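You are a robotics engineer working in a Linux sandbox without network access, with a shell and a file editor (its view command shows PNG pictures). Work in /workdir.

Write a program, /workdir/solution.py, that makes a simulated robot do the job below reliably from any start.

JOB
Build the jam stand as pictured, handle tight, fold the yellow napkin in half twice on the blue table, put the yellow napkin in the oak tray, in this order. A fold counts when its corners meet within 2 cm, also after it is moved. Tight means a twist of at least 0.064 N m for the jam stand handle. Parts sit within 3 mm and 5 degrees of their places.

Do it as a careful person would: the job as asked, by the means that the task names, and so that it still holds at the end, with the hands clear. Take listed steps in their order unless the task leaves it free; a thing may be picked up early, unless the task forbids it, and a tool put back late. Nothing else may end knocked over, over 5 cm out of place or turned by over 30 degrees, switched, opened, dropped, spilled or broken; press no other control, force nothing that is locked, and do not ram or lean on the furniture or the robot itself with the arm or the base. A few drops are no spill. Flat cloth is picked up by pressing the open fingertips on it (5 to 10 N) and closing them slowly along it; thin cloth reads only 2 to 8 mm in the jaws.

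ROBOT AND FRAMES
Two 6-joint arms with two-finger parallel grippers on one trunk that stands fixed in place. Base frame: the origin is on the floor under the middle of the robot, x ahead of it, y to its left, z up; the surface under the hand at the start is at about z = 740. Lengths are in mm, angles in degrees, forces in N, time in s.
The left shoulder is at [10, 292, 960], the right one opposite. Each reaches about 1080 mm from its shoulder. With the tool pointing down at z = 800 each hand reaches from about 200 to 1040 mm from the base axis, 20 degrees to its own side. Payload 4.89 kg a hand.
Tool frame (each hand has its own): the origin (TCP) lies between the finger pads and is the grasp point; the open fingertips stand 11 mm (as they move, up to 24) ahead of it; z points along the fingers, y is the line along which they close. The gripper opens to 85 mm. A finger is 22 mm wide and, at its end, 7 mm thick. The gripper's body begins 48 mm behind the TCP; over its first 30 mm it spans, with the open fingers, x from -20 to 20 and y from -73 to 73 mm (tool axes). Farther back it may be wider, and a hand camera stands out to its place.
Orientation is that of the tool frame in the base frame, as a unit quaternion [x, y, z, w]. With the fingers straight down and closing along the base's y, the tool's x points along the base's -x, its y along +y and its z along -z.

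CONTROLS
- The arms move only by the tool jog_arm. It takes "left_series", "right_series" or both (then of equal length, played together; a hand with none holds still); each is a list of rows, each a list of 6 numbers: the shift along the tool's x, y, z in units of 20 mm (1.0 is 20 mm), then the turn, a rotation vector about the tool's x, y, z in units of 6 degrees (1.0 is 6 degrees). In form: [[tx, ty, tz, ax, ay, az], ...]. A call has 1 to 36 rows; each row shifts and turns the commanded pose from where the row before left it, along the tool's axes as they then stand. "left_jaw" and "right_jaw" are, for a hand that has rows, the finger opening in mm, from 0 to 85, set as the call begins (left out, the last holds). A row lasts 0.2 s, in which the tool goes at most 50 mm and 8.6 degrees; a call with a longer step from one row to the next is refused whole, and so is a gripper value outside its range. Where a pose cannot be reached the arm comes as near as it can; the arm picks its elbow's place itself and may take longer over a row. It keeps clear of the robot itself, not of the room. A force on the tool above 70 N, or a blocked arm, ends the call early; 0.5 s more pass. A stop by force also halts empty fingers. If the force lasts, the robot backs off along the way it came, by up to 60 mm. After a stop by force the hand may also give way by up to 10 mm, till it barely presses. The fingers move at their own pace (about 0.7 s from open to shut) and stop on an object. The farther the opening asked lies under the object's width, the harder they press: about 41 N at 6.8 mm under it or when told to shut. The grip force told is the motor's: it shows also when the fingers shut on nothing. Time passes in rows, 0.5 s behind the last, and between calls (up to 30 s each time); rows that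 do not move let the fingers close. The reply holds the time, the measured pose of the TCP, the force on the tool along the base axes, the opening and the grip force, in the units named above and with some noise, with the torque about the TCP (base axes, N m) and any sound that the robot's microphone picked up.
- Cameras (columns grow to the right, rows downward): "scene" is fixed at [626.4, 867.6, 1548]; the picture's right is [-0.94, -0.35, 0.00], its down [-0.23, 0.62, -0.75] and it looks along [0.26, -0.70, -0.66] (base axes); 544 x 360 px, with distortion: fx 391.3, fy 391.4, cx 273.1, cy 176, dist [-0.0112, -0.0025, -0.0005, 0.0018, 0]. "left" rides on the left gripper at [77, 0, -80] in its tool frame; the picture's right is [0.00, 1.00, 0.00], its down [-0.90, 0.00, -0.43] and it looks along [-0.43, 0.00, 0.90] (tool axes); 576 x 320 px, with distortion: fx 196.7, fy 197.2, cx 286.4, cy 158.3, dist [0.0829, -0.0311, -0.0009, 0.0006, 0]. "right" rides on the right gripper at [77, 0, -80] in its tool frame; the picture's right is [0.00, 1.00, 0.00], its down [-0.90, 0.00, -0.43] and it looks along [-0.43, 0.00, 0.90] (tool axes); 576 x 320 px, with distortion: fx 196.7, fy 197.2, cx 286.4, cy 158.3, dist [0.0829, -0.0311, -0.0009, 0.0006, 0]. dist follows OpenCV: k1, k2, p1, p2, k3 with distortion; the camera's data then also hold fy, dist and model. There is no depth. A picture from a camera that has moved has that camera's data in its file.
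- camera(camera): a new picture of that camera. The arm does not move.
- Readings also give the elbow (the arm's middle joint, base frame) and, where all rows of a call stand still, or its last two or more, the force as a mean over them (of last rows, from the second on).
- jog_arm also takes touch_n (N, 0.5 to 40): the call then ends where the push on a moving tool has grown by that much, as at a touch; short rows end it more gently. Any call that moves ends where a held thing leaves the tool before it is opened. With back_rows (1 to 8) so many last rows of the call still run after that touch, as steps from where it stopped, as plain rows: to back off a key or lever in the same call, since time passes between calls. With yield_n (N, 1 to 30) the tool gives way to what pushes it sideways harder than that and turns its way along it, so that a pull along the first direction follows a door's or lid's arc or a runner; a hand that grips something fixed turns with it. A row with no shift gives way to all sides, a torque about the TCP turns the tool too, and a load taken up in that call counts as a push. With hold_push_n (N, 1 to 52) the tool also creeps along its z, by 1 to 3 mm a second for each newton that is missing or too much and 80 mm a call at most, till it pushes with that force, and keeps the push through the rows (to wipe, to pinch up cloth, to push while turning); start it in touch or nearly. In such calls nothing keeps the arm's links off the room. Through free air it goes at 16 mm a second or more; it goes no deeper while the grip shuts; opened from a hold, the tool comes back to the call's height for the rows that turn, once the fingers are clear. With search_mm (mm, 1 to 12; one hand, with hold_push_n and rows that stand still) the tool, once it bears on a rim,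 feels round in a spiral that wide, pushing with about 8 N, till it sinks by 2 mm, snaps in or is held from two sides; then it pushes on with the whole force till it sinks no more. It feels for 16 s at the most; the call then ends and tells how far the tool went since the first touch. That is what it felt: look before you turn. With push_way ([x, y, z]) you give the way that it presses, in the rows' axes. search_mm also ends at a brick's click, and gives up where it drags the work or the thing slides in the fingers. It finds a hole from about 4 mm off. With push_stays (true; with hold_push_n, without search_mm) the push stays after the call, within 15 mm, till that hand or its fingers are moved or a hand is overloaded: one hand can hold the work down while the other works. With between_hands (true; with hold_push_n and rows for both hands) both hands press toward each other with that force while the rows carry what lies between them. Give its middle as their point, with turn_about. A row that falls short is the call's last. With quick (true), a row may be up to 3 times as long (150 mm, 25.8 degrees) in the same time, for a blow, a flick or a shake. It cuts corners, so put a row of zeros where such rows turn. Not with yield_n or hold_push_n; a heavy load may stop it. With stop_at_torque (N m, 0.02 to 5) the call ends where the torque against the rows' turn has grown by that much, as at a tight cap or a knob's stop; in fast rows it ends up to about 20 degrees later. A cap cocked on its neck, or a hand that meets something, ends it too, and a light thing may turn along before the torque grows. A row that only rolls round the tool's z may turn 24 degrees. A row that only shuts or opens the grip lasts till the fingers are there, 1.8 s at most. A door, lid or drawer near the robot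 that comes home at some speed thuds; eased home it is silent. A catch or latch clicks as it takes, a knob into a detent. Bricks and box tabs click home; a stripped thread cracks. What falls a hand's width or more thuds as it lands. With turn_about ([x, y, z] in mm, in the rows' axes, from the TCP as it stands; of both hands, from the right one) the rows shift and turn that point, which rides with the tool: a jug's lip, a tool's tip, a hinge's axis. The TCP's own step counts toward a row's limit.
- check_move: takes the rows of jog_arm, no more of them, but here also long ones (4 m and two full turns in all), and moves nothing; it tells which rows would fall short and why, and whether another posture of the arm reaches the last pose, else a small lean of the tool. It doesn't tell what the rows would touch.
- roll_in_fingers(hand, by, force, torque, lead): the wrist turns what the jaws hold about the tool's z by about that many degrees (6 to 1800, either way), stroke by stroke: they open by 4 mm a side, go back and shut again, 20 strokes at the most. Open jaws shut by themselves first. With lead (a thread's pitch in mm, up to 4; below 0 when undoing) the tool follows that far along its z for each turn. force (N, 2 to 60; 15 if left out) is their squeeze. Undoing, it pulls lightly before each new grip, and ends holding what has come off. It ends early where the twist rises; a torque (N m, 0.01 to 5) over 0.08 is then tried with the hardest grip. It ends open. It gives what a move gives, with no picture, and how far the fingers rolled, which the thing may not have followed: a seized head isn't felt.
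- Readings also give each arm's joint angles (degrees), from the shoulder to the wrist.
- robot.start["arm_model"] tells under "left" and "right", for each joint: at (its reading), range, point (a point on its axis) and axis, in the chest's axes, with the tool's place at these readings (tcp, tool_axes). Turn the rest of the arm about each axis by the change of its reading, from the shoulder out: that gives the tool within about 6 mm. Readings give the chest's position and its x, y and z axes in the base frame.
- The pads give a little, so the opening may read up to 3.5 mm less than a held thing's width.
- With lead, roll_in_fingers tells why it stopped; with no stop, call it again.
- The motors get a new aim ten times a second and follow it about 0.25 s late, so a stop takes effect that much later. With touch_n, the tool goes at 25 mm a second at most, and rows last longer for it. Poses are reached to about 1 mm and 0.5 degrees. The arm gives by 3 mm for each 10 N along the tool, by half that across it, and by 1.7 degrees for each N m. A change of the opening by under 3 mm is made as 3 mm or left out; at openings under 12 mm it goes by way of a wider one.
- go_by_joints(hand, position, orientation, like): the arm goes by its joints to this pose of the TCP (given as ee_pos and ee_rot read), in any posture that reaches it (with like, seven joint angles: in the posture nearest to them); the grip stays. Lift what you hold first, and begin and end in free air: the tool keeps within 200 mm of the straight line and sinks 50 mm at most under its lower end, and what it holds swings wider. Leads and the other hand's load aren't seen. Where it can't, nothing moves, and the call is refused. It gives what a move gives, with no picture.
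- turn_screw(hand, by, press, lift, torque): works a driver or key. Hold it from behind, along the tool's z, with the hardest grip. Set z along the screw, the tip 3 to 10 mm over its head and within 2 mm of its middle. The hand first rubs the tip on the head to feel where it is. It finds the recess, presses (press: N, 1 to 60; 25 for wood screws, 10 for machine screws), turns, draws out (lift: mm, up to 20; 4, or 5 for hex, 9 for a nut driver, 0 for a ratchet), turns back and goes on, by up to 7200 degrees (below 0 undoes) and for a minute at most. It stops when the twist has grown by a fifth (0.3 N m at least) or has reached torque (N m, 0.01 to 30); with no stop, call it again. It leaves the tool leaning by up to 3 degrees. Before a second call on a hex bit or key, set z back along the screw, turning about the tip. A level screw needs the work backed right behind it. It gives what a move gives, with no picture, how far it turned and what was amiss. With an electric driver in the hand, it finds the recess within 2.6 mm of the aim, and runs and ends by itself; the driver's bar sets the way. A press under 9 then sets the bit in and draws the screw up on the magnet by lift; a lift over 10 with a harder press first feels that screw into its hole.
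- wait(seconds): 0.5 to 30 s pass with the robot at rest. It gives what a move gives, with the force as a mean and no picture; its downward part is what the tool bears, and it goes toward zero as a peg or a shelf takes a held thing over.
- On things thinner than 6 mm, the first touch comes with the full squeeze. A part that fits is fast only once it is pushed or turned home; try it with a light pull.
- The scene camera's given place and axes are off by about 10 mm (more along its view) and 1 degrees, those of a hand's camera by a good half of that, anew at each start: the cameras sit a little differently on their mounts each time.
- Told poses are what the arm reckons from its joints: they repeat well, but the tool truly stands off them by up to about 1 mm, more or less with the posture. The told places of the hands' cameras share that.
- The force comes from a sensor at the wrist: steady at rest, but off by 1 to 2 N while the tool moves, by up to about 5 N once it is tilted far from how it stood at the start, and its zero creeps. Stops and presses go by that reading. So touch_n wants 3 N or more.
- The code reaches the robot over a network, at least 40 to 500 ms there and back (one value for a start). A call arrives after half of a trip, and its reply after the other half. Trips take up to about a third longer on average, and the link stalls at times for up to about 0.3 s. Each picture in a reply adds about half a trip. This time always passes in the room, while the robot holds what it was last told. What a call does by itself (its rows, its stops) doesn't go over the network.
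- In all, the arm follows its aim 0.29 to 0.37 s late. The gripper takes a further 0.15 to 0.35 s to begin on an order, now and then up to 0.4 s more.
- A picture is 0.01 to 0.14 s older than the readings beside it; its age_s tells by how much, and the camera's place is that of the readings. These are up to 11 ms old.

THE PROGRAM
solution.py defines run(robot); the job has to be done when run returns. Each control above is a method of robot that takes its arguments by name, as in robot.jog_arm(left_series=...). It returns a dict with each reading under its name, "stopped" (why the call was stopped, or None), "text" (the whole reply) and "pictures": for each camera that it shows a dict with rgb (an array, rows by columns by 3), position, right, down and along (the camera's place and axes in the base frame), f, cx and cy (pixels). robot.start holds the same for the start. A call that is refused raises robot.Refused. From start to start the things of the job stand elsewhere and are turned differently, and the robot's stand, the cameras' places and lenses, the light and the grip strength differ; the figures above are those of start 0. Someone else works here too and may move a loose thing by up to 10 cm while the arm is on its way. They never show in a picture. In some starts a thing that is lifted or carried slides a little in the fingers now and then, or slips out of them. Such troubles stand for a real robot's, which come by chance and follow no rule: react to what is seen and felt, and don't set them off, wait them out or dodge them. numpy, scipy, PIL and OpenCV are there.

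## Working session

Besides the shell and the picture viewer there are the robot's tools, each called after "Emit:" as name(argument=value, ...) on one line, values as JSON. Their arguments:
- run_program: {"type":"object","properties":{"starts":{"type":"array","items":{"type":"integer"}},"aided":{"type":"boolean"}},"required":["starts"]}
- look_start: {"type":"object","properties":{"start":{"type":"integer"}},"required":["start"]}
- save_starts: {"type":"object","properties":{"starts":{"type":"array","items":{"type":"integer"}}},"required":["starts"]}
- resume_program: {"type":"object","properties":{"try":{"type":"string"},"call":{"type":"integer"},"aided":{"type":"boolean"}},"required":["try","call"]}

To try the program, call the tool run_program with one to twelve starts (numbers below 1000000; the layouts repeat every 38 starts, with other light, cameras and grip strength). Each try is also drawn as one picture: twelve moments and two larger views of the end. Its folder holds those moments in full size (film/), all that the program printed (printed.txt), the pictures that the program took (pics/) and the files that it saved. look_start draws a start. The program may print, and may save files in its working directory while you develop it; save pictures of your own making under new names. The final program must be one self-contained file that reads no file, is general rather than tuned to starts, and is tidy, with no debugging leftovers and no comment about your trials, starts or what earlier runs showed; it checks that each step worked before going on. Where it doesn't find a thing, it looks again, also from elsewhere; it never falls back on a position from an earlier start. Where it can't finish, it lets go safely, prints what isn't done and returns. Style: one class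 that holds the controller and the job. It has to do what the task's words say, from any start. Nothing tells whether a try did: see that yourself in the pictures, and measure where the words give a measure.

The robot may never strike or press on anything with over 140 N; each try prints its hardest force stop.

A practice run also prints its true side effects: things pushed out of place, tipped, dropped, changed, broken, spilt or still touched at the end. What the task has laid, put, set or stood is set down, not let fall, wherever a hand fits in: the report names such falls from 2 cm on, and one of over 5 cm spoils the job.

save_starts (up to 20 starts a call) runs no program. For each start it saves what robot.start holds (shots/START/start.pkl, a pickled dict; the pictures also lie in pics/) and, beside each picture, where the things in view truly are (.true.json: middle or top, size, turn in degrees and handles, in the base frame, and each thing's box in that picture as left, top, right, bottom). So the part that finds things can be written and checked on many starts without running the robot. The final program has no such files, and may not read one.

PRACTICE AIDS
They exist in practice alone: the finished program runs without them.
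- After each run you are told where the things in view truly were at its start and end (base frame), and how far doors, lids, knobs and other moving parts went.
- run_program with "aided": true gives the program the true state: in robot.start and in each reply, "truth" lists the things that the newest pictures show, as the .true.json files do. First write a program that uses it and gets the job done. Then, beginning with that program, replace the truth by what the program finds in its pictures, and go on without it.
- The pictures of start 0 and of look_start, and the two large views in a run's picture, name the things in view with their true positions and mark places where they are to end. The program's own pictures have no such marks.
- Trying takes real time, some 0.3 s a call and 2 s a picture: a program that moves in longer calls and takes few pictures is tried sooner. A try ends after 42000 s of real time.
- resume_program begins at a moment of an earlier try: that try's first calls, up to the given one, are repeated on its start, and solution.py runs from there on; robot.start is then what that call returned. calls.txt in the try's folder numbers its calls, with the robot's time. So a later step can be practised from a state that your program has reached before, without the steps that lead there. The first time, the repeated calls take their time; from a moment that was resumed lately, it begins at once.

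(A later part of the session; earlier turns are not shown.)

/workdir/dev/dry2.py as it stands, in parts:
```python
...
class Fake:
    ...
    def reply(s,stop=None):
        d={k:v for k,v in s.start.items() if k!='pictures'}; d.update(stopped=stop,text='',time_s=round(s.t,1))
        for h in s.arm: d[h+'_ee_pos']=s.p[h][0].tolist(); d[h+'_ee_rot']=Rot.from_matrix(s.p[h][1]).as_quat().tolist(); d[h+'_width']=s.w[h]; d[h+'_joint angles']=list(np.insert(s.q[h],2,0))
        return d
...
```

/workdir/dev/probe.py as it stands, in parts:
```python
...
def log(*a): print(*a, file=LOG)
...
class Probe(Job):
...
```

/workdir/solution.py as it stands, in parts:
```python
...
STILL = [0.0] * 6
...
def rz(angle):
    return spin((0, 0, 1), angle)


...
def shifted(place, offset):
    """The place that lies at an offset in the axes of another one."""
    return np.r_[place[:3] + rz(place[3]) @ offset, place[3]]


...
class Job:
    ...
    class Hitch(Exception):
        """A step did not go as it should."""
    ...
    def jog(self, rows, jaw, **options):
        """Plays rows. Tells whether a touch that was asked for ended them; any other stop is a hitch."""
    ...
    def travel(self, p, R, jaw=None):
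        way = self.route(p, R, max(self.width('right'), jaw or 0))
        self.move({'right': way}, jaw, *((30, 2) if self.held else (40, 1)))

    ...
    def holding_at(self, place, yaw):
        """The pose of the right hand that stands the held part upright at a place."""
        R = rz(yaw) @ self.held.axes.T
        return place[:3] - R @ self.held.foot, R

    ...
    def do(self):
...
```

```bash
cd /workdir && cat > dev/inj6.py <<'EOF'
# dev only: stand up to the lids; one pot and one lid are let fall near their seats
class Inj(Probe):
    def bring(self, offset, yaw, hover):
        kind = 'pot' if self.held.name in ('marmalade', 'raspberry') else self.held.name
        if kind in self.drops and self.rng.random() < (1 if self.seen.get(kind) else 0.5):
            self.drops.remove(kind)
            base = self.loose['base'][0]
            p, R = self.holding_at(shifted(base, offset), base[3] + yaw)
            way = rz(np.sign(offset[1]) * self.rng.uniform(-10, 70))[:, 0] * self.rng.uniform(6, 34)
            log('INJECT drop', self.held.name, way)
            self.travel(p + hover + way, R)
            Probe.jog(self, {'right': [STILL] * 2}, self.held.width + 9)
            Probe.jog(self, {'right': [STILL] * 2}, max(self.held.width - 11, 0))
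            raise self.Hitch('injected drop')
        self.seen[kind] = 1
        return Probe.bring(self, offset, yaw, hover)
    def fit_part(self, name, offset):
        if name == 'spoon': raise KeyboardInterrupt
        return Probe.fit_part(self, name, offset)
def run(robot):
    j = Inj(robot); j.rng = np.random.default_rng(int(abs(sum(robot.start['right_ee_pos'])) * 10) + int(robot.start['pictures']['scene']['rgb'].sum() % 1000))
    j.drops = ['pot', 'lid']; j.seen = {}
    try: j.do()
    except KeyboardInterrupt: print('lids done')
    except Exception: log('FAILED', traceback.format_exc()); print(traceback.format_exc()[-600:])
    log('END', j.reply['time_s'])
EOF
cat src/[a-y]_*.py dev/probe.py dev/inj6.py > solution.py; python -m py_compile solution.py
```

```text
(no output)
```

Emit:
run_program(starts=[2000,2001,2002,2003,2004,2005,2006,2007,2008,2009], aided=true)

```text
start 2000: the program ran to its end; ended at 501 s after 200 calls; force stops 0; side effects: none; picture: runs/048_start2000/film.png
truly, at the start (base frame, mm): jam stand base middle [676.0, -272.0, 755.0], turned -89.0 degrees; marmalade pot middle [817.0, -197.0, 770.0], turned -103.0 degrees; jam pot lid middle [920.0, -274.0, 754.0], turned -124.0 degrees; raspberry jam pot middle [780.0, -317.0, 770.0], turned -84.0 degrees; jam pot lid middle [947.0, -402.0, 754.0], turned -105.0 degrees; jam spoon middle [801.0, -457.0, 804.0], turned -104.0 degrees; jam spoon middle [852.0, -469.0, 804.0], turned -104.0 degrees; jam stand handle middle [1067.0, -205.0, 751.0], turned 175.0 degrees; yellow napkin middle [835.0, 25.0, 741.0], its own corners [[637.0, 177.0, 741.0], [679.0, -172.0, 741.0], [1034.0, -129.0, 741.0], [991.0, 221.0, 741.0]], 99% lying open; blue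 table top [960.0, 20.0, 740.0], turned -90.0 degrees; napkin tray top [902.0, 364.0, 745.0], turned -87.0 degrees
truly, at the end (base frame, mm): jam stand base middle [677.0, -272.0, 755.0], turned -89.0 degrees; marmalade pot middle [676.0, -219.0, 783.0], turned 173.0 degrees; jam pot lid middle [734.0, -136.0, 757.0], turned 71.0 degrees; raspberry jam pot middle [679.0, -326.0, 783.0], turned -37.0 degrees; jam pot lid middle [947.0, -402.0, 754.0], turned -105.0 degrees; jam spoon middle [801.0, -457.0, 804.0], turned -104.0 degrees; jam spoon middle [852.0, -469.0, 804.0], turned -104.0 degrees; jam stand handle middle [677.0, -272.0, 820.0], turned -59.0 degrees; yellow napkin middle [835.0, 25.0, 741.0], its own corners [[637.0, 177.0, 741.0], [679.0, -172.0, 741.0], [1034.0, -129.0, 741.0], [991.0, 221.0, 741.0]], 99% lying open; blue table top [960.0, 20.0, 740.0], turned -90.0 degrees; napkin tray top [902.0, 364.0, 745.0], turned -87.0 degrees; spoon block middle [827.0, -463.0, 751.0], turned -104.0 degrees; oak tray middle [902.0, 364.0, 757.0], turned -87.0 degrees
Not done: building the jam stand, the first fold, the second fold, laying the napkin in the tray (not found: lid).

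start 2001: the program ran to its end; ended at 624 s after 207 calls; force stops 0; side effects: none; picture: runs/048_start2001/film.png
truly, at the start (base frame, mm): jam stand base middle [688.0, -285.0, 755.0], turned -86.0 degrees; marmalade pot middle [848.0, -191.0, 770.0], turned -78.0 degrees; jam pot lid middle [950.0, -192.0, 754.0], turned -118.0 degrees; raspberry jam pot middle [785.0, -313.0, 770.0], turned -89.0 degrees; jam pot lid middle [953.0, -389.0, 754.0], turned -76.0 degrees; jam spoon middle [760.0, -450.0, 804.0], turned -67.0 degrees; jam spoon middle [808.0, -430.0, 804.0], turned -67.0 degrees; jam stand handle middle [1042.0, -276.0, 751.0], turned 175.0 degrees; yellow napkin middle [835.0, 25.0, 741.0], its own corners [[637.0, 177.0, 741.0], [679.0, -172.0, 741.0], [1034.0, -129.0, 741.0], [991.0, 221.0, 741.0]], 99% lying open; blue table top [960.0, 20.0, 740.0], turned -90.0 degrees; napkin tray top [910.0, 413.0, 745.0], turned -83.0 degrees; spoon block middle [784.0, -440.0, 751.0], turned -67.0 degrees; oak tray middle [910.0, 413.0, 757.0], turned -83.0 degrees
truly, at the end (base frame, mm): jam stand base middle [686.0, -285.0, 755.0], turned -86.0 degrees; marmalade pot middle [682.0, -231.0, 783.0], turned -159.0 degrees; jam pot lid middle [682.0, -232.0, 821.0], turned 142.0 degrees; raspberry jam pot middle [690.0, -338.0, 783.0], turned -40.0 degrees; jam pot lid middle [690.0, -338.0, 821.0], turned -27.0 degrees; jam spoon middle [760.0, -450.0, 804.0], turned -67.0 degrees; jam spoon middle [808.0, -430.0, 804.0], turned -67.0 degrees; jam stand handle middle [686.0, -285.0, 820.0], turned -39.0 degrees; yellow napkin middle [835.0, 25.0, 741.0], its own corners [[637.0, 177.0, 741.0], [679.0, -172.0,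 741.0], [1034.0, -129.0, 741.0], [991.0, 221.0, 741.0]], 99% lying open; blue table top [960.0, 20.0, 740.0], turned -90.0 degrees; napkin tray top [910.0, 413.0, 745.0], turned -83.0 degrees; spoon block middle [784.0, -440.0, 751.0], turned -67.0 degrees
lids done

start 2002: the program ran to its end; ended at 581 s after 198 calls; force stops 0; side effects: none; picture: runs/048_start2002/film.png
truly, at the start (base frame, mm): jam stand base middle [701.0, -286.0, 755.0], turned -88.0 degrees; marmalade pot middle [842.0, -196.0, 770.0], turned -85.0 degrees; jam pot lid middle [914.0, -285.0, 754.0], turned -86.0 degrees; raspberry jam pot middle [798.0, -344.0, 770.0], turned -88.0 degrees; jam pot lid middle [899.0, -364.0, 754.0], turned -90.0 degrees; jam spoon middle [783.0, -450.0, 804.0], turned -83.0 degrees; jam spoon middle [835.0, -444.0, 804.0], turned -83.0 degrees; jam stand handle middle [986.0, -272.0, 751.0], turned -167.0 degrees; yellow napkin middle [835.0, 25.0, 741.0], its own corners [[637.0, 177.0, 741.0], [679.0, -172.0, 741.0], [1034.0, -129.0, 741.0], [991.0, 221.0, 741.0]], 99% lying open; blue table top [960.0, 20.0, 740.0], turned -90.0 degrees; napkin tray top [919.0, 419.0, 745.0], turned -107.0 degrees
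truly, at the end (base frame, mm): jam stand base middle [700.0, -286.0, 755.0], turned -89.0 degrees; marmalade pot middle [699.0, -233.0, 783.0], turned -170.0 degrees; jam pot lid middle [700.0, -233.0, 821.0], turned -130.0 degrees; raspberry jam pot middle [702.0, -340.0, 783.0], turned -42.0 degrees; jam pot lid middle [702.0, -340.0, 821.0], turned 31.0 degrees; jam spoon middle [783.0, -450.0, 804.0], turned -83.0 degrees; jam spoon middle [835.0, -444.0, 804.0], turned -83.0 degrees; jam stand handle middle [700.0, -286.0, 820.0], turned -31.0 degrees; yellow napkin middle [835.0, 25.0, 741.0], its own corners [[637.0, 177.0, 741.0], [679.0, -172.0, 741.0], [1034.0, -129.0, 741.0], [991.0, 221.0, 741.0]], 99% lying open; blue table top [960.0, 20.0, 740.0], turned -90.0 degrees; napkin tray top [919.0, 419.0, 745.0], turned -107.0 degrees; spoon block middle [809.0, -447.0, 751.0], turned -83.0 degrees
lids done

start 2003: the program ran to its end; ended at 512 s after 185 calls; force stops 0; side effects: none; picture: runs/048_start2003/film.png
truly, at the start (base frame, mm): jam stand base middle [664.0, -319.0, 755.0], turned -91.0 degrees; marmalade pot middle [786.0, -247.0, 770.0], turned -85.0 degrees; jam pot lid middle [885.0, -192.0, 754.0], turned -109.0 degrees; raspberry jam pot middle [789.0, -335.0, 770.0], turned -77.0 degrees; jam pot lid middle [880.0, -304.0, 754.0], turned -95.0 degrees; jam spoon middle [826.0, -436.0, 804.0], turned -98.0 degrees; jam spoon middle [878.0, -443.0, 804.0], turned -98.0 degrees; jam stand handle middle [979.0, -317.0, 751.0], turned -148.0 degrees; yellow napkin middle [835.0, 25.0, 741.0], its own corners [[637.0, 177.0, 741.0], [679.0, -172.0, 741.0], [1034.0, -129.0, 741.0], [991.0, 221.0, 741.0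]], 99% lying open; blue table top [960.0, 20.0, 740.0], turned -90.0 degrees; napkin tray top [932.0, 404.0, 745.0], turned -89.0 degrees; spoon block middle [852.0, -440.0, 751.0], turned -98.0 degrees
truly, at the end (base frame, mm): jam stand base middle [664.0, -319.0, 755.0], turned -91.0 degrees; marmalade pot middle [665.0, -265.0, 783.0], turned -132.0 degrees; jam pot lid middle [664.0, -371.0, 825.0], turned -74.0 degrees; raspberry jam pot middle [662.0, -373.0, 783.0], turned -31.0 degrees; jam pot lid middle [667.0, -265.0, 825.0], turned -145.0 degrees; jam spoon middle [826.0, -436.0, 804.0], turned -98.0 degrees; jam spoon middle [878.0, -443.0, 804.0], turned -98.0 degrees; jam stand handle middle [664.0, -319.0, 820.0], turned -35.0 degrees; yellow napkin middle [835.0, 25.0, 741.0], its own corners [[637.0, 177.0, 741.0], [679.0, -172.0, 741.0], [1034.0, -129.0, 741.0], [991.0, 221.0, 741.0]], 99% lying open; blue table top [960.0, 20.0, 740.0], turned -90.0 degrees; napkin tray top [932.0, 404.0, 745.0], turned -89.0 degrees; spoon block middle [852.0, -440.0, 751.0], turned -98.0 degrees
lids done

start 2004: the program ran to its end; ended at 432 s after 136 calls; force stops 0; side effects: none; picture: runs/048_start2004/film.png
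truly, at the start (base frame, mm): jam stand base middle [675.0, -317.0, 755.0], turned -93.0 degrees; marmalade pot middle [851.0, -198.0, 770.0], turned -97.0 degrees; jam pot lid middle [870.0, -289.0, 754.0], turned -89.0 degrees; raspberry jam pot middle [773.0, -346.0, 770.0], turned -88.0 degrees; jam pot lid middle [949.0, -334.0, 754.0], turned -87.0 degrees; jam spoon middle [810.0, -446.0, 804.0], turned -108.0 degrees; jam spoon middle [860.0, -462.0, 804.0], turned -108.0 degrees; jam stand handle middle [1017.0, -272.0, 751.0], turned -171.0 degrees; yellow napkin middle [835.0, 25.0, 741.0], its own corners [[637.0, 177.0, 741.0], [679.0, -172.0, 741.0], [1034.0, -129.0, 741.0], [991.0, 221.0, 741.0]], 99% lying open; blue table top [960.0, 20.0, 740.0], turned -90.0 degrees; napkin tray top [904.0, 393.0, 745.0], turned -100.0 degrees; spoon block middle [835.0, -454.0, 751.0], turned -108.0 degrees; oak tray middle [904.0, 393.0, 757.0], turned -100.0 degrees
truly, at the end (base frame, mm): jam stand base middle [675.0, -317.0, 755.0], turned -94.0 degrees; marmalade pot middle [679.0, -264.0, 783.0], turned -146.0 degrees; jam pot lid middle [870.0, -289.0, 754.0], turned -89.0 degrees; raspberry jam pot middle [675.0, -372.0, 791.0], turned 109.0 degrees; jam pot lid middle [949.0, -334.0, 754.0], turned -87.0 degrees; jam spoon middle [810.0, -446.0, 804.0], turned -108.0 degrees; jam spoon middle [860.0, -462.0, 804.0], turned -108.0 degrees; jam stand handle middle [675.0, -317.0, 820.0], turned -36.0 degrees; yellow napkin middle [835.0, 25.0, 741.0], its own corners [[637.0, 177.0, 741.0], [679.0, -172.0, 741.0], [1034.0, -129.0, 741.0], [991.0, 221.0, 741.0]], 99% lying open; blue table top [960.0, 20.0, 740.0], turned -90.0 degrees; napkin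 tray top [904.0, 393.0, 745.0], turned -100.0 degrees; spoon block middle [835.0, -454.0, 751.0], turned -108.0 degrees; oak tray middle [904.0, 393.0, 757.0], turned -100.0 degrees
Not done: building the jam stand, the first fold, the second fold, laying the napkin in the tray (not found: raspberry).

start 2005: the program ran to its end; ended at 615 s after 213 calls; force stops 0; side effects: none; picture: runs/048_start2005/film.png
truly, at the start (base frame, mm): jam stand base middle [681.0, -335.0, 755.0], turned -99.0 degrees; marmalade pot middle [822.0, -193.0, 770.0], turned -104.0 degrees; jam pot lid middle [901.0, -289.0, 754.0], turned -106.0 degrees; raspberry jam pot middle [806.0, -305.0, 770.0], turned -93.0 degrees; jam pot lid middle [938.0, -411.0, 754.0], turned -113.0 degrees; jam spoon middle [788.0, -445.0, 804.0], turned -75.0 degrees; jam spoon middle [839.0, -432.0, 804.0], turned -75.0 degrees; jam stand handle middle [1039.0, -230.0, 751.0], turned 161.0 degrees; yellow napkin middle [835.0, 25.0, 741.0], its own corners [[637.0, 177.0, 741.0], [679.0, -172.0, 741.0], [1034.0, -129.0, 741.0], [991.0, 221.0, 741.0]], 99% lying open; blue table top [960.0, 20.0, 740.0], turned -90.0 degrees; napkin tray top [879.0, 435.0, 745.0], turned -81.0 degrees; spoon block middle [814.0, -439.0, 751.0], turned -75.0 degrees
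truly, at the end (base frame, mm): jam stand base middle [679.0, -335.0, 755.0], turned -105.0 degrees; marmalade pot middle [694.0, -282.0, 783.0], turned -165.0 degrees; jam pot lid middle [695.0, -283.0, 821.0], turned -167.0 degrees; raspberry jam pot middle [665.0, -387.0, 789.0], turned -64.0 degrees; jam pot lid middle [656.0, -386.0, 830.0], turned -89.0 degrees; jam spoon middle [788.0, -445.0, 804.0], turned -75.0 degrees; jam spoon middle [839.0, -432.0, 804.0], turned -75.0 degrees; jam stand handle middle [679.0, -335.0, 820.0], turned -40.0 degrees; yellow napkin middle [835.0, 25.0, 741.0], its own corners [[637.0, 177.0, 741.0], [679.0, -172.0, 741.0], [1034.0, -129.0, 741.0], [991.0, 221.0, 741.0]], 99% lying open; blue table top [960.0, 20.0, 740.0], turned -90.0 degrees; napkin tray top [879.0, 435.0, 745.0], turned -81.0 degrees; spoon block middle [814.0, -439.0, 751.0], turned -75.0 degrees; oak tray middle [879.0, 435.0, 757.0], turned -81.0 degrees
Not done: building the jam stand, the first fold, the second fold, laying the napkin in the tray (not found: lid).

start 2006: the program ran to its end; ended at 414 s after 157 calls; force stops 0; side effects: none; picture: runs/048_start2006/film.png
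truly, at the start (base frame, mm): jam stand base middle [679.0, -302.0, 755.0], turned -93.0 degrees; marmalade pot middle [800.0, -234.0, 770.0], turned -84.0 degrees; jam pot lid middle [897.0, -285.0, 754.0], turned -109.0 degrees; raspberry jam pot middle [803.0, -331.0, 770.0], turned -84.0 degrees; jam pot lid middle [951.0, -395.0, 754.0], turned -92.0 degrees; jam spoon middle [797.0, -455.0, 804.0], turned -74.0 degrees; jam spoon middle [847.0, -441.0, 804.0], turned -74.0 degrees; jam stand handle middle [1028.0, -241.0, 751.0], turned -151.0 degrees; yellow napkin middle [835.0, 25.0, 741.0], its own corners [[637.0, 177.0, 741.0], [679.0, -172.0, 741.0], [1034.0, -129.0, 741.0], [991.0, 221.0, 741.0]], 99% lying open; blue table top [960.0, 20.0, 740.0], turned -90.0 degrees; napkin tray top [918.0, 399.0, 745.0], turned -106.0 degrees; spoon block middle [822.0, -448.0, 751.0], turned -74.0 degrees
truly, at the end (base frame, mm): jam stand base middle [677.0, -302.0, 755.0], turned -92.0 degrees; marmalade pot middle [679.0, -249.0, 783.0], turned -133.0 degrees; jam pot lid middle [679.0, -249.0, 821.0], turned 143.0 degrees; raspberry jam pot middle [674.0, -355.0, 783.0], turned 2.0 degrees; jam pot lid middle [674.0, -354.0, 821.0], turned -65.0 degrees; jam spoon middle [797.0, -455.0, 804.0], turned -74.0 degrees; jam spoon middle [847.0, -441.0, 804.0], turned -74.0 degrees; jam stand handle middle [677.0, -302.0, 820.0], turned -42.0 degrees; yellow napkin middle [835.0, 25.0, 741.0], its own corners [[637.0, 177.0, 741.0], [679.0, -172.0, 741.0], [1034.0, -129.0, 741.0], [991.0, 221.0, 741.0]], 99% lying open; blue table top [960.0, 20.0, 740.0], turned -90.0 degrees; napkin tray top [918.0, 399.0, 745.0], turned -106.0 degrees; spoon block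 middle [822.0, -448.0, 751.0], turned -74.0 degrees; oak tray middle [918.0, 399.0, 757.0], turned -106.0 degrees
lids done

start 2007: the program ran to its end; ended at 382 s after 132 calls; force stops 0; side effects: none; picture: runs/048_start2007/film.png
truly, at the start (base frame, mm): jam stand base middle [682.0, -317.0, 755.0], turned -95.0 degrees; marmalade pot middle [799.0, -213.0, 770.0], turned -93.0 degrees; jam pot lid middle [893.0, -269.0, 754.0], turned -84.0 degrees; raspberry jam pot middle [785.0, -324.0, 770.0], turned -101.0 degrees; jam pot lid middle [961.0, -383.0, 754.0], turned -111.0 degrees; jam spoon middle [866.0, -470.0, 804.0], turned -82.0 degrees; jam spoon middle [918.0, -463.0, 804.0], turned -82.0 degrees; jam stand handle middle [1032.0, -249.0, 751.0], turned 152.0 degrees; yellow napkin middle [835.0, 25.0, 741.0], its own corners [[637.0, 177.0, 741.0], [679.0, -172.0, 741.0], [1034.0, -129.0, 741.0], [991.0, 221.0, 741.0]], 99% lying open; blue table top [960.0, 20.0, 740.0], turned -90.0 degrees; napkin tray top [880.0, 383.0, 745.0], turned -83.0 degrees; spoon block middle [892.0, -466.0, 751.0], turned -82.0 degrees
truly, at the end (base frame, mm): jam stand base middle [682.0, -318.0, 755.0], turned -95.0 degrees; marmalade pot middle [687.0, -264.0, 783.0], turned -150.0 degrees; jam pot lid middle [688.0, -265.0, 821.0], turned 167.0 degrees; raspberry jam pot middle [677.0, -371.0, 783.0], turned -75.0 degrees; jam pot lid middle [677.0, -371.0, 821.0], turned -42.0 degrees; jam spoon middle [866.0, -470.0, 804.0], turned -82.0 degrees; jam spoon middle [918.0, -463.0, 804.0], turned -82.0 degrees; jam stand handle middle [682.0, -318.0, 820.0], turned -34.0 degrees; yellow napkin middle [835.0, 25.0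, 741.0], its own corners [[637.0, 177.0, 741.0], [679.0, -172.0, 741.0], [1034.0, -129.0, 741.0], [991.0, 221.0, 741.0]], 99% lying open; blue table top [960.0, 20.0, 740.0], turned -90.0 degrees; napkin tray top [880.0, 383.0, 745.0], turned -83.0 degrees; spoon block middle [892.0, -466.0, 751.0], turned -82.0 degrees; oak tray middle [880.0, 383.0, 757.0], turned -83.0 degrees
lids done

start 2008: the program ran to its end; ended at 520 s after 195 calls; force stops 0; side effects: none; picture: runs/048_start2008/film.png
truly, at the start (base frame, mm): jam stand base middle [697.0, -280.0, 755.0], turned -86.0 degrees; marmalade pot middle [875.0, -188.0, 770.0], turned -95.0 degrees; jam pot lid middle [880.0, -280.0, 754.0], turned -90.0 degrees; raspberry jam pot middle [808.0, -302.0, 770.0], turned -92.0 degrees; jam pot lid middle [938.0, -398.0, 754.0], turned -104.0 degrees; jam spoon middle [738.0, -450.0, 804.0], turned -91.0 degrees; jam spoon middle [790.0, -451.0, 804.0], turned -91.0 degrees; jam stand handle middle [967.0, -279.0, 751.0], turned -154.0 degrees; yellow napkin middle [835.0, 25.0, 741.0], its own corners [[637.0, 177.0, 741.0], [679.0, -172.0, 741.0], [1034.0, -129.0, 741.0], [991.0, 221.0, 741.0]], 99% lying open; blue table top [960.0, 20.0, 740.0], turned -90.0 degrees; napkin tray top [810.0, 402.0, 745.0], turned -82.0 degrees; oak tray middle [810.0, 402.0, 757.0], turned -82.0 degrees; spoon block middle [764.0, -450.0, 751.0], turned -91.0 degrees
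truly, at the end (base frame, mm): jam stand base middle [697.0, -280.0, 755.0], turned -86.0 degrees; marmalade pot middle [694.0, -227.0, 783.0], turned -174.0 degrees; jam pot lid middle [695.0, -227.0, 821.0], turned -132.0 degrees; raspberry jam pot middle [701.0, -334.0, 783.0], turned -47.0 degrees; jam pot lid middle [780.0, -412.0, 766.0], turned -172.0 degrees; jam spoon middle [738.0, -450.0, 804.0], turned -91.0 degrees; jam spoon middle [787.0, -456.0, 804.0], turned -90.0 degrees; jam stand handle middle [697.0, -280.0, 820.0], turned -31.0 degrees; yellow napkin middle [835.0, 25.0, 741.0], its own corners [[637.0, 177.0, 741.0], [679.0, -172.0, 741.0], [1034.0, -129.0, 741.0], [991.0, 221.0, 741.0]], 99% lying open; blue table top [960.0, 20.0, 740.0], turned -90.0 degrees; napkin tray top [810.0, 402.0, 745.0], turned -82.0 degrees; spoon block middle [764.0, -451.0, 751.0], turned -91.0 degrees; oak tray middle [810.0, 402.0, 757.0], turned -82.0 degrees
Not done: building the jam stand, the first fold, the second fold, laying the napkin in the tray (the lid is no longer where it was).

start 2009: the program ran to its end; ended at 554 s after 202 calls; force stops 0; side effects: none; picture: runs/048_start2009/film.png
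truly, at the start (base frame, mm): jam stand base middle [683.0, -275.0, 755.0], turned -88.0 degrees; marmalade pot middle [807.0, -204.0, 770.0], turned -94.0 degrees; jam pot lid middle [954.0, -267.0, 754.0], turned -53.0 degrees; raspberry jam pot middle [794.0, -284.0, 770.0], turned -83.0 degrees; jam pot lid middle [928.0, -368.0, 754.0], turned -88.0 degrees; jam spoon middle [817.0, -450.0, 804.0], turned -104.0 degrees; jam spoon middle [868.0, -463.0, 804.0], turned -104.0 degrees; jam stand handle middle [1044.0, -214.0, 751.0], turned -159.0 degrees; yellow napkin middle [835.0, 25.0, 741.0], its own corners [[637.0, 177.0, 741.0], [679.0, -172.0, 741.0], [1034.0, -129.0, 741.0], [991.0, 221.0, 741.0]], 99% lying open; blue table top [960.0, 20.0, 740.0], turned -90.0 degrees; napkin tray top [913.0, 417.0, 745.0], turned -91.0 degrees; spoon block middle [843.0, -456.0, 751.0], turned -104.0 degrees
truly, at the end (base frame, mm): jam stand base middle [682.0, -275.0, 755.0], turned -89.0 degrees; marmalade pot middle [681.0, -222.0, 783.0], turned -166.0 degrees; jam pot lid middle [688.0, -330.0, 825.0], turned -6.0 degrees; raspberry jam pot middle [684.0, -329.0, 783.0], turned -37.0 degrees; jam pot lid middle [681.0, -222.0, 821.0], turned -131.0 degrees; jam spoon middle [817.0, -450.0, 804.0], turned -104.0 degrees; jam spoon middle [868.0, -463.0, 804.0], turned -104.0 degrees; jam stand handle middle [682.0, -275.0, 820.0], turned -49.0 degrees; yellow napkin middle [835.0, 25.0, 741.0], its own corners [[637.0, 177.0, 741.0], [679.0, -172.0, 741.0], [1034.0, -129.0, 741.0], [991.0, 221.0, 741.0]], 99% lying open; blue table top [960.0, 20.0, 740.0], turned -90.0 degrees; napkin tray top [913.0, 417.0, 745.0], turned -91.0 degrees; spoon block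 middle [843.0, -456.0, 751.0], turned -104.0 degrees; oak tray middle [913.0, 417.0, 757.0], turned -91.0 degrees
Not done: building the jam stand, the first fold, the second fold, laying the napkin in the tray (not found: lid).
```

```bash
cd /workdir/runs; for s in 2000 2003 2004 2005 2008 2009; do echo "== $s"; grep -E "INJECT|HITCH|SITS|TOUCH|FIT (lid|marm|rasp)" 048_start$s/log.txt | awk '/INJECT/{f=1} f' | cut -c1-170 | sed 's/   */ /g' | awk '/TOUCH/{printf "%s ", $2; next} {print}' | head -28; done 2>&1 | cut -c1-200 | head -150
```

```text
== 2000
INJECT drop marmalade [15. 26.7 0. ]
HITCH Hitch('stopped in row 14 (right hand): the held thing left the tool; the commanded pose is now the measured one')
 FIT marmalade [ 671.1 -225.5 753. 2. ] moved [-4.7 -7.3 -0. 0. ] sight 0.66 match 0.28 off [-20.9 -30.5] yaw 53.0 z [762.0, 822.0] tilt 0
 SITS base ('marmalade', (0, 53, 13)) False
 FIT raspberry [ 679.6 -324.1 753. 2. ] moved [0. 0. 0. 0.] sight 1.00 match 0.00 off [-100.4 -7.1] yaw -4.0 z [740.0, 800.0] tilt 0
 SITS base ('raspberry', (0, -53, 13)) False
 FIT lid [ 678.8 -217. 807. 2. ] moved [ 3. 1.2 0. -0. ] sight 0.66 match 0.00 off [-241.2 57. ] yaw 36.0 z [740.0, 769.0] tilt 0
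 SITS base ('lid', (0, 53, 67)) False
 FIT lid [ 680. -325.6 807. 2. ] moved [ 0.4 -1.5 -0. 0. ] sight 1.00 match 0.29 off [-240. -51.6] yaw 36.0 z [740.0, 769.0] tilt 0
 SITS base ('lid', (0, -53, 67)) False
 FIT marmalade [ 675.8 -218.2 753. 2. ] moved [0. 0. 0. 0.] sight 0.00 match 0.00 off [-16.2 -23.2] yaw 53.0 z [762.0, 822.0] tilt 0
 SITS base ('marmalade', (0, 53, 13)) False
 FIT marmalade [ 675.1 -218.5 753. 1.9] moved [ 0. 0. 0. -0.] sight 0.29 match 0.00 off [-16.9 -23.5] yaw 52.9 z [762.0, 822.0] tilt 0
 SITS base ('marmalade', (0, 53, 13)) False
 FIT marmalade [ 675.1 -218.5 753. 1.9] moved [ 0. 0. 0. -0.] sight 0.00 match 0.00 off [-16.9 -23.5] yaw 52.9 z [762.0, 822.0] tilt 0
 SITS base ('marmalade', (0, 53, 13)) False
 FIT marmalade [ 674.8 -216.2 753. 1.6] moved [-2.5 1.5 -0. 0. ] sight 1.00 match 0.00 off [-17.2 -21.2] yaw 52.6 z [762.0, 822.0] tilt 0
 SITS base ('marmalade', (0, 53, 13)) False
 FIT marmalade [ 693. -194.3 762. -0. ] moved [-0.7 -0. 0. -0. ] sight 1.00 match 0.82 off [1. 0.7] yaw 51.0 z [762.0, 822.0] tilt 0
-0.1  FIT marmalade [ 677.1 -221. 753. 1.9] moved [ 0.9 -3. -0. 0. ] sight 0.75 match 0.36 off [-102.9 -5. ] yaw 52.9 z [740.0, 800.0] tilt 0
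 SITS base ('marmalade', (0, 53, 13)) False
 FIT marmalade [ 781. -214.3 740. -0. ] moved [-0.4 -0.3 0. 0. ] sight 1.00 match 0.98 off [1. 1.7] yaw 51.0 z [740.0, 800.0] tilt 0
3.0  FIT marmalade [ 676.7 -217.6 753. 2. ] moved [ 0.6 0.4 0. -0. ] sight 1.00 match 0.95 off [0.7 1.4] yaw -81.0 z [753.0, 813.0] tilt 0
 SITS base ('marmalade', (0, 53, 13)) True
 FIT raspberry [ 781.5 -315.6 740. 0. ] moved [-0.3 0. 0. 0. ] sight 1.00 match 0.87 off [1.5 1.4] yaw -6.0 z [740.0, 800.0] tilt 0
8.5 -0.1  FIT raspberry [ 679.7 -324.6 753. 1.9] moved [ 0.3 -0.7 0. -0. ] sight 1.00 match 0.96 off [0.7 1.4] yaw -51.1 z [753.0, 813.0] tilt 0
 SITS base ('raspberry', (0, -53, 13)) True
 FIT lid [ 921.3 -272.9 740. 0. ] moved [ 0.6 -0.3 -0. -0. ] sight 0.97 match 1.00 off [1.3 1.1] yaw 34.0 z [740.0, 769.0] tilt 0
== 2003
INJECT drop raspberry [13.5 0.4 0. ]
HITCH Hitch('injected drop')
 FIT raspberry [ 656. -373.1 753. -2. ] moved [-5.2 -2.2 0. -0. ] sight 0.84 match 0.83 off [-8. -1.1] yaw -60.0 z [749.0, 830.0] tilt 18
 SITS base ('raspberry', (0, -53, 13)) False
 FIT lid [ 662.7 -266.9 807. -2. ] moved [-2.1 -1.9 -0. 0. ] sight 0.63 match 0.38 off [-217.3 37.1] yaw 3.0 z [740.0, 769.0] tilt 0
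 SITS base ('lid', (0, 53, 67)) False
 FIT lid [ 655.3 -372.2 807. -2. ] moved [-5.8 -1.2 -0. 0. ] sight 0.63 match 0.42 off [-224.7 -68.2] yaw 3.0 z [740.0, 769.0] tilt 0
 SITS base ('lid', (0, -53, 67)) False
 FIT raspberry [ 659.1 -373.1 762. -0. ] moved [ 0.9 -0.9 0. -0. ] sight 1.00 match 0.42 off [-4.9 -1.1] yaw -58.0 z [749.0, 830.0] tilt 18
HITCH Hitch('the raspberry is no longer where it was')
 FIT raspberry [ 658.1 -370.5 753. -1.5] moved [-3.4 -0.3 -0. -0. ] sight 1.00 match 0.69 off [-5.9 1.5] yaw -59.5 z [749.0, 830.0] tilt 18
 SITS base ('raspberry', (0, -53, 13)) True
 FIT lid [ 878.4 -303.7 740. 0. ] moved [-0.8 -0.5 -0. 0. ] sight 1.00 match 1.00 off [-1.6 0.3] yaw 5.0 z [740.0, 769.0] tilt 0
INJECT drop lid [17.9 6.1 0. ]
HITCH Hitch('injected drop')
 FIT lid [ 667. -258.1 807. -1.5] moved [ 2.8 6.4 -0. -0. ] sight 0.64 match 0.70 off [-0. 6.9] yaw 51.5 z [798.0, 851.0] tilt 19
 SITS base ('lid', (0, 53, 67)) False
 FIT lid [ 657.9 -373.5 807. -1.5] moved [-3.5 -3. -0. 0. ] sight 0.92 match 0.39 off [ -9.1 -108.5] yaw 51.5 z [798.0, 851.0] tilt 19
 SITS base ('lid', (0, -53, 67)) False
 FIT lid [ 664.2 -264.5 807. -1.5] moved [0. 0. 0. 0.] sight 0.00 match 0.00 off [-2.8 0.5] yaw 51.5 z [798.0, 851.0] tilt 19
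 SITS base ('lid', (0, 53, 67)) False
 FIT lid [ 661.4 -370.5 807. -1.5] moved [0. 0. 0. 0.] sight 0.00 match 0.00 off [ -5.6 -105.5] yaw 51.5 z [798.0, 851.0] tilt 19
 SITS base ('lid', (0, -53, 67)) False
 FIT lid [ 668. -264.8 807. -1.5] moved [ 4.2 0.3 0. -0. ] sight 0.94 match 0.69 off [1. 0.2] yaw 51.5 z [798.0, 851.0] tilt 19
 SITS base ('lid', (0, 53, 67)) True
 FIT lid [ 884.1 -191.6 740. 0. ] moved [-0.3 0.4 -0. -0. ] sight 0.98 match 1.00 off [-0.9 0.4] yaw 19.0 z [740.0, 769.0] tilt 0
16.0 16.1 16.1 15.9 16.2 15.9 16.2 16.1 15.6 15.6 16.2 16.0 15.5 15.4 15.8 15.6 15.8 15.0 HITCH Hitch('the lid does not go into its seat')
-1.6  FIT lid [ 884.7 -190.8 740. 0. ] moved [-0.1 0.2 -0. -0. ] sight 1.00 match 1.00 off [-1.3 0.2] yaw 27.0 z [740.0, 769.0] tilt 0
== 2004
INJECT drop raspberry [ 12.6 -16.6 0. ]
HITCH Hitch('injected drop')
 FIT raspberry [ 668.9 -368.1 753. -4.1] moved [-1.9 2.2 -0. 0. ] sight 1.00 match 0.47 off [-6.1 3.9] yaw -23.1 z [749.0, 833.0] tilt 21
 SITS base ('raspberry', (0, -53, 13)) False
 FIT raspberry [ 670.8 -370.3 753. -4.1] moved [0. 0. 0. 0.] sight 0.00 match 0.00 off [-4.2 1.7] yaw -23.1 z [749.0, 833.0] tilt 21
 SITS base ('raspberry', (0, -53, 13)) False
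 FIT raspberry [ 671.3 -370.6 753. -4. ] moved [0. 0. 0. 0.] sight 0.00 match 0.00 off [-3.7 1.4] yaw -23.0 z [749.0, 833.0] tilt 21
 SITS base ('raspberry', (0, -53, 13)) False
 FIT raspberry [ 669.9 -378.2 753. -4.3] moved [-1.3 -8.4 0. -0. ] sight 0.24 match 0.94 off [-5.1 -6.2] yaw -23.3 z [749.0, 833.0] tilt 21
 SITS base ('raspberry', (0, -53, 13)) False
 FIT raspberry [ 668.8 -371.6 753. -4.1] moved [-2.3 -0.9 -0. -0. ] sight 1.00 match 0.50 off [-6.2 0.4] yaw -23.1 z [749.0, 833.0] tilt 21
 SITS base ('raspberry', (0, -53, 13)) False
HITCH Hitch('not found: raspberry')
 FIT raspberry [ 668.4 -367.1 753. -4.1] moved [-2.4 3.1 -0. -0. ] sight 1.00 match 0.54 off [-6.6 4.9] yaw -23.1 z [749.0, 833.0] tilt 21
 SITS base ('raspberry', (0, -53, 13)) False
 FIT lid [ 675.4 -276.4 807. -4.1] moved [ -3. -12. -0. 0.] sight 0.37 match 0.62 off [-194.6 12.6] yaw -5.1 z [740.0, 769.0] tilt 0
 SITS base ('lid', (0, 53, 67)) False
 FIT lid [ 666.7 -369.7 807. -4.1] moved [-4.1 0.5 -0. 0. ] sight 0.92 match 0.39 off [-203.3 -80.7] yaw -5.1 z [740.0, 769.0] tilt 0
 SITS base ('lid', (0, -53, 67)) False
 FIT raspberry [ 670.8 -370.2 753. -4.1] moved [0. 0. 0. 0.] sight 0.00 match 0.00 off [-4.2 1.8] yaw -23.1 z [749.0, 833.0] tilt 21
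 SITS base ('raspberry', (0, -53, 13)) False
 FIT lid [ 678.4 -264.5 807. -4.1] moved [0. 0. 0. 0.] sight 0.00 match 0.00 off [-191.6 24.5] yaw -5.1 z [740.0, 769.0] tilt 0
 SITS base ('lid', (0, 53, 67)) False
 FIT lid [ 670.8 -370.2 807. -4.1] moved [0. 0. 0. 0.] sight 0.00 match 0.00 off [-199.2 -81.2] yaw -5.1 z [740.0, 769.0] tilt 0
 SITS base ('lid', (0, -53, 67)) False
 FIT raspberry [ 671.2 -370.5 753. -4. ] moved [0. 0. 0. 0.] sight 0.00 match 0.00 off [-3.8 1.5] yaw -23.0 z [749.0, 833.0] tilt 21
 SITS base ('raspberry', (0, -53, 13)) False
 FIT raspberry [ 669.4 -377.8 753. -4.3] moved [-1.7 -8.5 0. -0. ] sight 0.24 match 0.94 off [-5.6 -5.8] yaw -23.3 z [749.0, 833.0] tilt 21
== 2005
INJECT drop raspberry [7.8 0.6 0. ]
HITCH Hitch('injected drop')
 FIT raspberry [ 661.2 -386. 753. -15.1] moved [-6.4 -1.3 0. 0. ] sight 0.80 match 0.89 off [-3.8 1. ] yaw -41.1 z [750.0, 829.0] tilt 16
 SITS base ('raspberry', (0, -53, 13)) False
 FIT lid [ 694.3 -280.9 807. -15.1] moved [-0.9 1.5 -0. 0. ] sight 1.00 match 0.25 off [-206.7 8.1] yaw 0.9 z [740.0, 769.0] tilt 0
 SITS base ('lid', (0, 53, 67)) False
 FIT lid [ 660.1 -381.9 807. -15.1] moved [-7.4 2.9 -0. 0. ] sight 0.48 match 0.46 off [-240.9 -92.9] yaw 0.9 z [740.0, 769.0] tilt 0
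 SITS base ('lid', (0, -53, 67)) False
 FIT raspberry [ 663.2 -386.5 762. 0. ] moved [-0.3 -1.6 0. 0. ] sight 1.00 match 0.48 off [-1.8 0.5] yaw -26.0 z [750.0, 829.0] tilt 16
HITCH Hitch('the raspberry is no longer where it was')
 FIT raspberry [ 662.4 -383.9 753. -15.2] moved [-4.9 1.3 -0. -0. ] sight 1.00 match 0.76 off [-2.6 3.1] yaw -41.2 z [750.0, 829.0] tilt 16
 SITS base ('raspberry', (0, -53, 13)) False
 FIT raspberry [ 666.1 -377.8 740. -0. ] moved [ 6.7 1.5 0. -0. ] sight 1.00 match 0.33 off [1.1 9.2] yaw -26.0 z [750.0, 829.0] tilt 16
HITCH Hitch('the raspberry is no longer where it was')
 FIT raspberry [ 661.7 -384.1 753. -15.3] moved [-5.2 0.9 -0. -0. ] sight 1.00 match 0.68 off [-3.3 2.9] yaw -41.3 z [750.0, 829.0] tilt 16
 SITS base ('raspberry', (0, -53, 13)) False
 FIT lid [ 692.3 -291.1 807. -15.3] moved [-2.5 -8.3 -0. 0. ] sight 0.58 match 0.44 off [-208.7 -2.1] yaw 0.7 z [740.0, 769.0] tilt 0
 SITS base ('lid', (0, 53, 67)) False
 FIT lid [ 663.5 -384.7 807. -15.3] moved [-3.4 0.4 -0. -0. ] sight 0.95 match 0.31 off [-237.5 -95.7] yaw 0.7 z [740.0, 769.0] tilt 0
 SITS base ('lid', (0, -53, 67)) False
 FIT lid [ 694.8 -282.8 807. -15.3] moved [0. 0. 0. 0.] sight 0.00 match 0.00 off [-206.2 6.2] yaw 0.7 z [740.0, 769.0] tilt 0
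 SITS base ('lid', (0, 53, 67)) False
 FIT lid [ 666.9 -385.1 807. -15.3] moved [0. 0. 0. 0.] sight 0.00 match 0.00 off [-234.1 -96.1] yaw 0.7 z [740.0, 769.0] tilt 0
 SITS base ('lid', (0, -53, 67)) False
 FIT raspberry [ 663.7 -386.6 762. -0. ] moved [ 0.1 0.9 0. -0. ] sight 0.98 match 0.41 off [-1.3 0.4] yaw -26.0 z [750.0, 829.0] tilt 16
HITCH Hitch('the raspberry is no longer where it was')
 FIT raspberry [ 663.9 -386.4 753. -15.4] moved [-3.7 -1.2 0. -0. ] sight 0.53 match 0.73 off [-1.1 0.6] yaw -41.4 z [750.0, 829.0] tilt 16
 SITS base ('raspberry', (0, -53, 13)) True
== 2008
INJECT drop marmalade [11.5 18.5 0. ]
HITCH Hitch('injected drop')
 FIT marmalade [ 692.1 -230.3 753. 3.8] moved [-2.9 -2.4 -0. 0. ] sight 0.72 match 0.19 off [-16.9 -21.3] yaw 46.8 z [762.0, 822.0] tilt 0
 SITS base ('marmalade', (0, 53, 13)) False
 FIT raspberry [ 707.5 -335.9 753. 3.8] moved [ 5.5 -2.2 -0. -0. ] sight 1.00 match 0.36 off [-100.5 -33.9] yaw 5.8 z [740.0, 800.0] tilt 0
 SITS base ('raspberry', (0, -53, 13)) False
 FIT lid [ 697.2 -227. 807. 3.8] moved [ 2.3 0.9 -0. 0. ] sight 0.79 match 0.09 off [-182.8 53. ] yaw 3.8 z [740.0, 769.0] tilt 0
 SITS base ('lid', (0, 53, 67)) False
 FIT lid [ 698.8 -335.2 807. 3.8] moved [-3.2 -1.6 -0. 0. ] sight 1.00 match 0.32 off [-181.2 -55.2] yaw 3.8 z [740.0, 769.0] tilt 0
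 SITS base ('lid', (0, -53, 67)) False
 FIT marmalade [ 710.6 -209.8 762. -0. ] moved [ 0.3 -0.1 0. 0. ] sight 1.00 match 0.78 off [ 1.6 -0.8] yaw 43.0 z [762.0, 822.0] tilt 0
0.1  FIT marmalade [ 691.9 -230.5 753. 3.8] moved [-2.8 -2.2 -0. 0. ] sight 0.72 match 0.33 off [-108.1 -17.5] yaw 46.8 z [740.0, 800.0] tilt 0
 SITS base ('marmalade', (0, 53, 13)) False
 FIT marmalade [ 800.5 -214.1 740. -0. ] moved [ 0.2 -0.3 0. -0. ] sight 1.00 match 0.98 off [ 0.5 -1.1] yaw 43.0 z [740.0, 800.0] tilt 0
7.7 6.7 7.8 -0.0  FIT marmalade [ 694.7 -226.8 753. 3.8] moved [-0.1 1.5 0. -0. ] sight 1.00 match 0.94 off [ 0.7 -0.8] yaw 87.8 z [753.0, 813.0] tilt 0
 SITS base ('marmalade', (0, 53, 13)) True
 FIT raspberry [ 807.9 -302.1 740. -0. ] moved [-0.4 0.4 0. -0. ] sight 1.00 match 0.82 off [-0.1 -0.1] yaw 2.0 z [740.0, 800.0] tilt 0
-0.1  FIT raspberry [ 700.8 -334.1 753. 0.2] moved [ 0.3 -0.7 0. 0. ] sight 1.00 match 0.72 off [-0.2 -0.1] yaw -42.8 z [753.0, 813.0] tilt 0
 SITS base ('raspberry', (0, -53, 13)) True
 FIT lid [ 880.6 -280.4 740. 0. ] moved [ 0.8 0.3 -0. 0. ] sight 0.97 match 1.00 off [ 0.6 -0.4] yaw 0.0 z [740.0, 769.0] tilt 0
-0.4  FIT lid [ 695.6 -227.9 807. 3.5] moved [ 0.7 0.3 -0. 0. ] sight 0.88 match 1.00 off [ 0.6 -0.9] yaw 45.5 z [807.0, 836.0] tilt 0
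 SITS base ('lid', (0, 53, 67)) True
 FIT lid [ 938.3 -398.9 740. -0. ] moved [ 0.8 0.4 -0. -0. ] sight 0.98 match 1.00 off [ 0.3 -0.9] yaw 14.0 z [740.0, 769.0] tilt 0
INJECT drop lid [ 26.4 -15.3 0. ]
HITCH Hitch('injected drop')
 FIT lid [ 698.6 -334.7 807. 4.1] moved [-3. -1.1 -0. 0. ] sight 1.00 match 0.49 off [ 3.6 -107.7] yaw 46.1 z [807.0, 836.0] tilt 0
 SITS base ('lid', (0, -53, 67)) False
 FIT lid [ 785.4 -422.6 740. -0. ] moved [ 4.9 -0.5 0. 0. ] sight 0.34 match 0.23 off [ 5.4 -10.6] yaw 82.0 z [734.0, 797.0] tilt 38
== 2009
INJECT drop marmalade [16.5 7.2 0. ]
HITCH Hitch('injected drop')
 FIT marmalade [ 678.8 -226.3 753. 1.4] moved [-2.5 -3.7 -0. 0. ] sight 0.74 match 0.21 off [-18.2 -12.3] yaw 33.4 z [762.0, 822.0] tilt 0
 SITS base ('marmalade', (0, 53, 13)) False
```

```bash
cd /workdir/runs; grep -lE "left the tool|slipped out" 0{21,29,31,33,34,38,39}_*/log.txt 2>/dev/null | while read f; do grep -nE -m3 "^[0-9]+ [RL] .*left the tool" $f | cut -c1-150 | sed "s|^|$(dirname $f) |"; grep -m1 "slipped out" $f | sed "s|^|$(dirname $f) |"; done; ls -d 0{21,29,31,33,34,38,39}_* | wc -l; head -5 042_start3032/calls.txt; sed -n 50,56p 042_start3032/calls.txt | cut -c1-200; grep -l "left the tool" 04[12]_*/calls.txt
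```

```text
021_start54 HITCH Hitch('the spoon has slipped out')
021_start57 44:21 R 50.0 take_lying<stand_handle [993.3, -283.4, 815.8] F [-1.9, 0.3, -0.3] w 0.0 26.9 stopped in row 5 (right hand): the held thing left the tool
021_start61 214:125 R 340.1 travel<bring<fit_part [652.3, -301.2, 890.9] F [0.4, 0.2, 0.3] w 13.3 0.2 stopped in row 23 (right hand): the held thing left the tool
029_start111 88:48 R 187.9 take_standing<fit_part [834.2, -201.3, 821.8] F [0.2, 0.2, 0.5] w 45.2 0.0 stopped in row 4 (right hand): the held thing left the tool; 
029_start27 45:22 R 50.2 travel<bring<stand_handle [951.8, -315.4, 888.6] F [0.6, -1.3, 0.7] w 0.0 31.4 stopped in row 7 (right hand): the held thing left the too
029_start28 251:159 R 435.4 straighten_spoon<fit_part [642.1, -315.7, 852.6] F [-0.16, 0.57, -0.03] w 12.0 0.3 stopped in row 1 (right hand): the held thing left 
029_start29 297:163 R 457.0 straighten_spoon<fit_part [645.5, -330.6, 852.5] F [-0.41, 0.7, -0.37] w 15.1 0.0 stopped in row 3 (right hand): the held thing left t
029_start30 46:23 R 57.5 take_lying<stand_handle [1017.0, -277.9, 813.4] F [-0.9, -0.9, 0.1] w 0.0 28.3 stopped in row 5 (right hand): the held thing left the too
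029_start30 80:36 R 98.3 take_lying<stand_handle [1021.4, -276.7, 812.4] F [-0.6, -1.9, -0.4] w 0.0 29.8 stopped in row 5 (right hand): the held thing left the to
029_start30 228:111 R 356.0 take_standing<fit_part [897.0, -284.6, 800.7] F [0.1, -0.5, -0.2] w 5.5 0.0 stopped in row 4 (right hand): the held thing left the too
033_start2011 224:137 R 397.8 travel<bring<fit_part [655.5, -273.0, 890.9] F [0.88, 0.1, -0.87] w 12.8 0.0 stopped in row 27 (right hand): the held thing left the t
034_start2016 246:146 R 402.3 travel<bring<fit_part [646.9, -276.6, 1006.3] F [-0.4, -0.3, 0.2] w 12.8 0.0 stopped in row 18 (right hand): the held thing left the t
034_start2017 116:65 R 220.9 travel<bring<fit_part [778.8, -341.1, 842.7] F [0.2, 0.1, 0.8] w 45.2 0.0 stopped in row 5 (right hand): the held thing left the tool; 
034_start2017 146:78 R 251.7 travel<bring<fit_part [743.3, -359.8, 843.5] F [0.1, -0.1, 0.3] w 45.2 0.0 stopped in row 10 (right hand): the held thing left the tool
034_start2021 45:22 R 53.3 travel<bring<stand_handle [962.3, -234.7, 842.5] F [-1.0, 0.2, -0.7] w 0.0 25.4 stopped in row 5 (right hand): the held thing left the to
034_start2022 177:103 R 308.9 travel<bring<fit_part [812.5, -399.6, 933.3] F [0.2, -0.4, 0.0] w 6.4 0.1 stopped in row 12 (right hand): the held thing left the tool
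038_start3009 100:56 R 200.3 take_standing<fit_part [866.8, -184.9, 821.2] F [0.1, -0.2, 0.8] w 44.7 0.1 stopped in row 4 (right hand): the held thing left the tool
039_start2033 262:157 R 422.0 travel<find_base_again<bring [721.1, -308.3, 1015.9] F [-0.6, 0.0, 0.5] w 12.2 0.0 stopped in row 9 (right hand): the held thing left 
80
1 2.6 s jog_arm
2 2.7 s camera
3 4.6 s jog_arm
4 4.7 s camera
5 7.6 s jog_arm
50 183.1 s jog_arm
51 186.5 s jog_arm
52 188.3 s jog_arm
53 190.6 s jog_arm
54 193.4 s go_by_joints
55 197.1 s jog_arm
56 197.2 s camera
```

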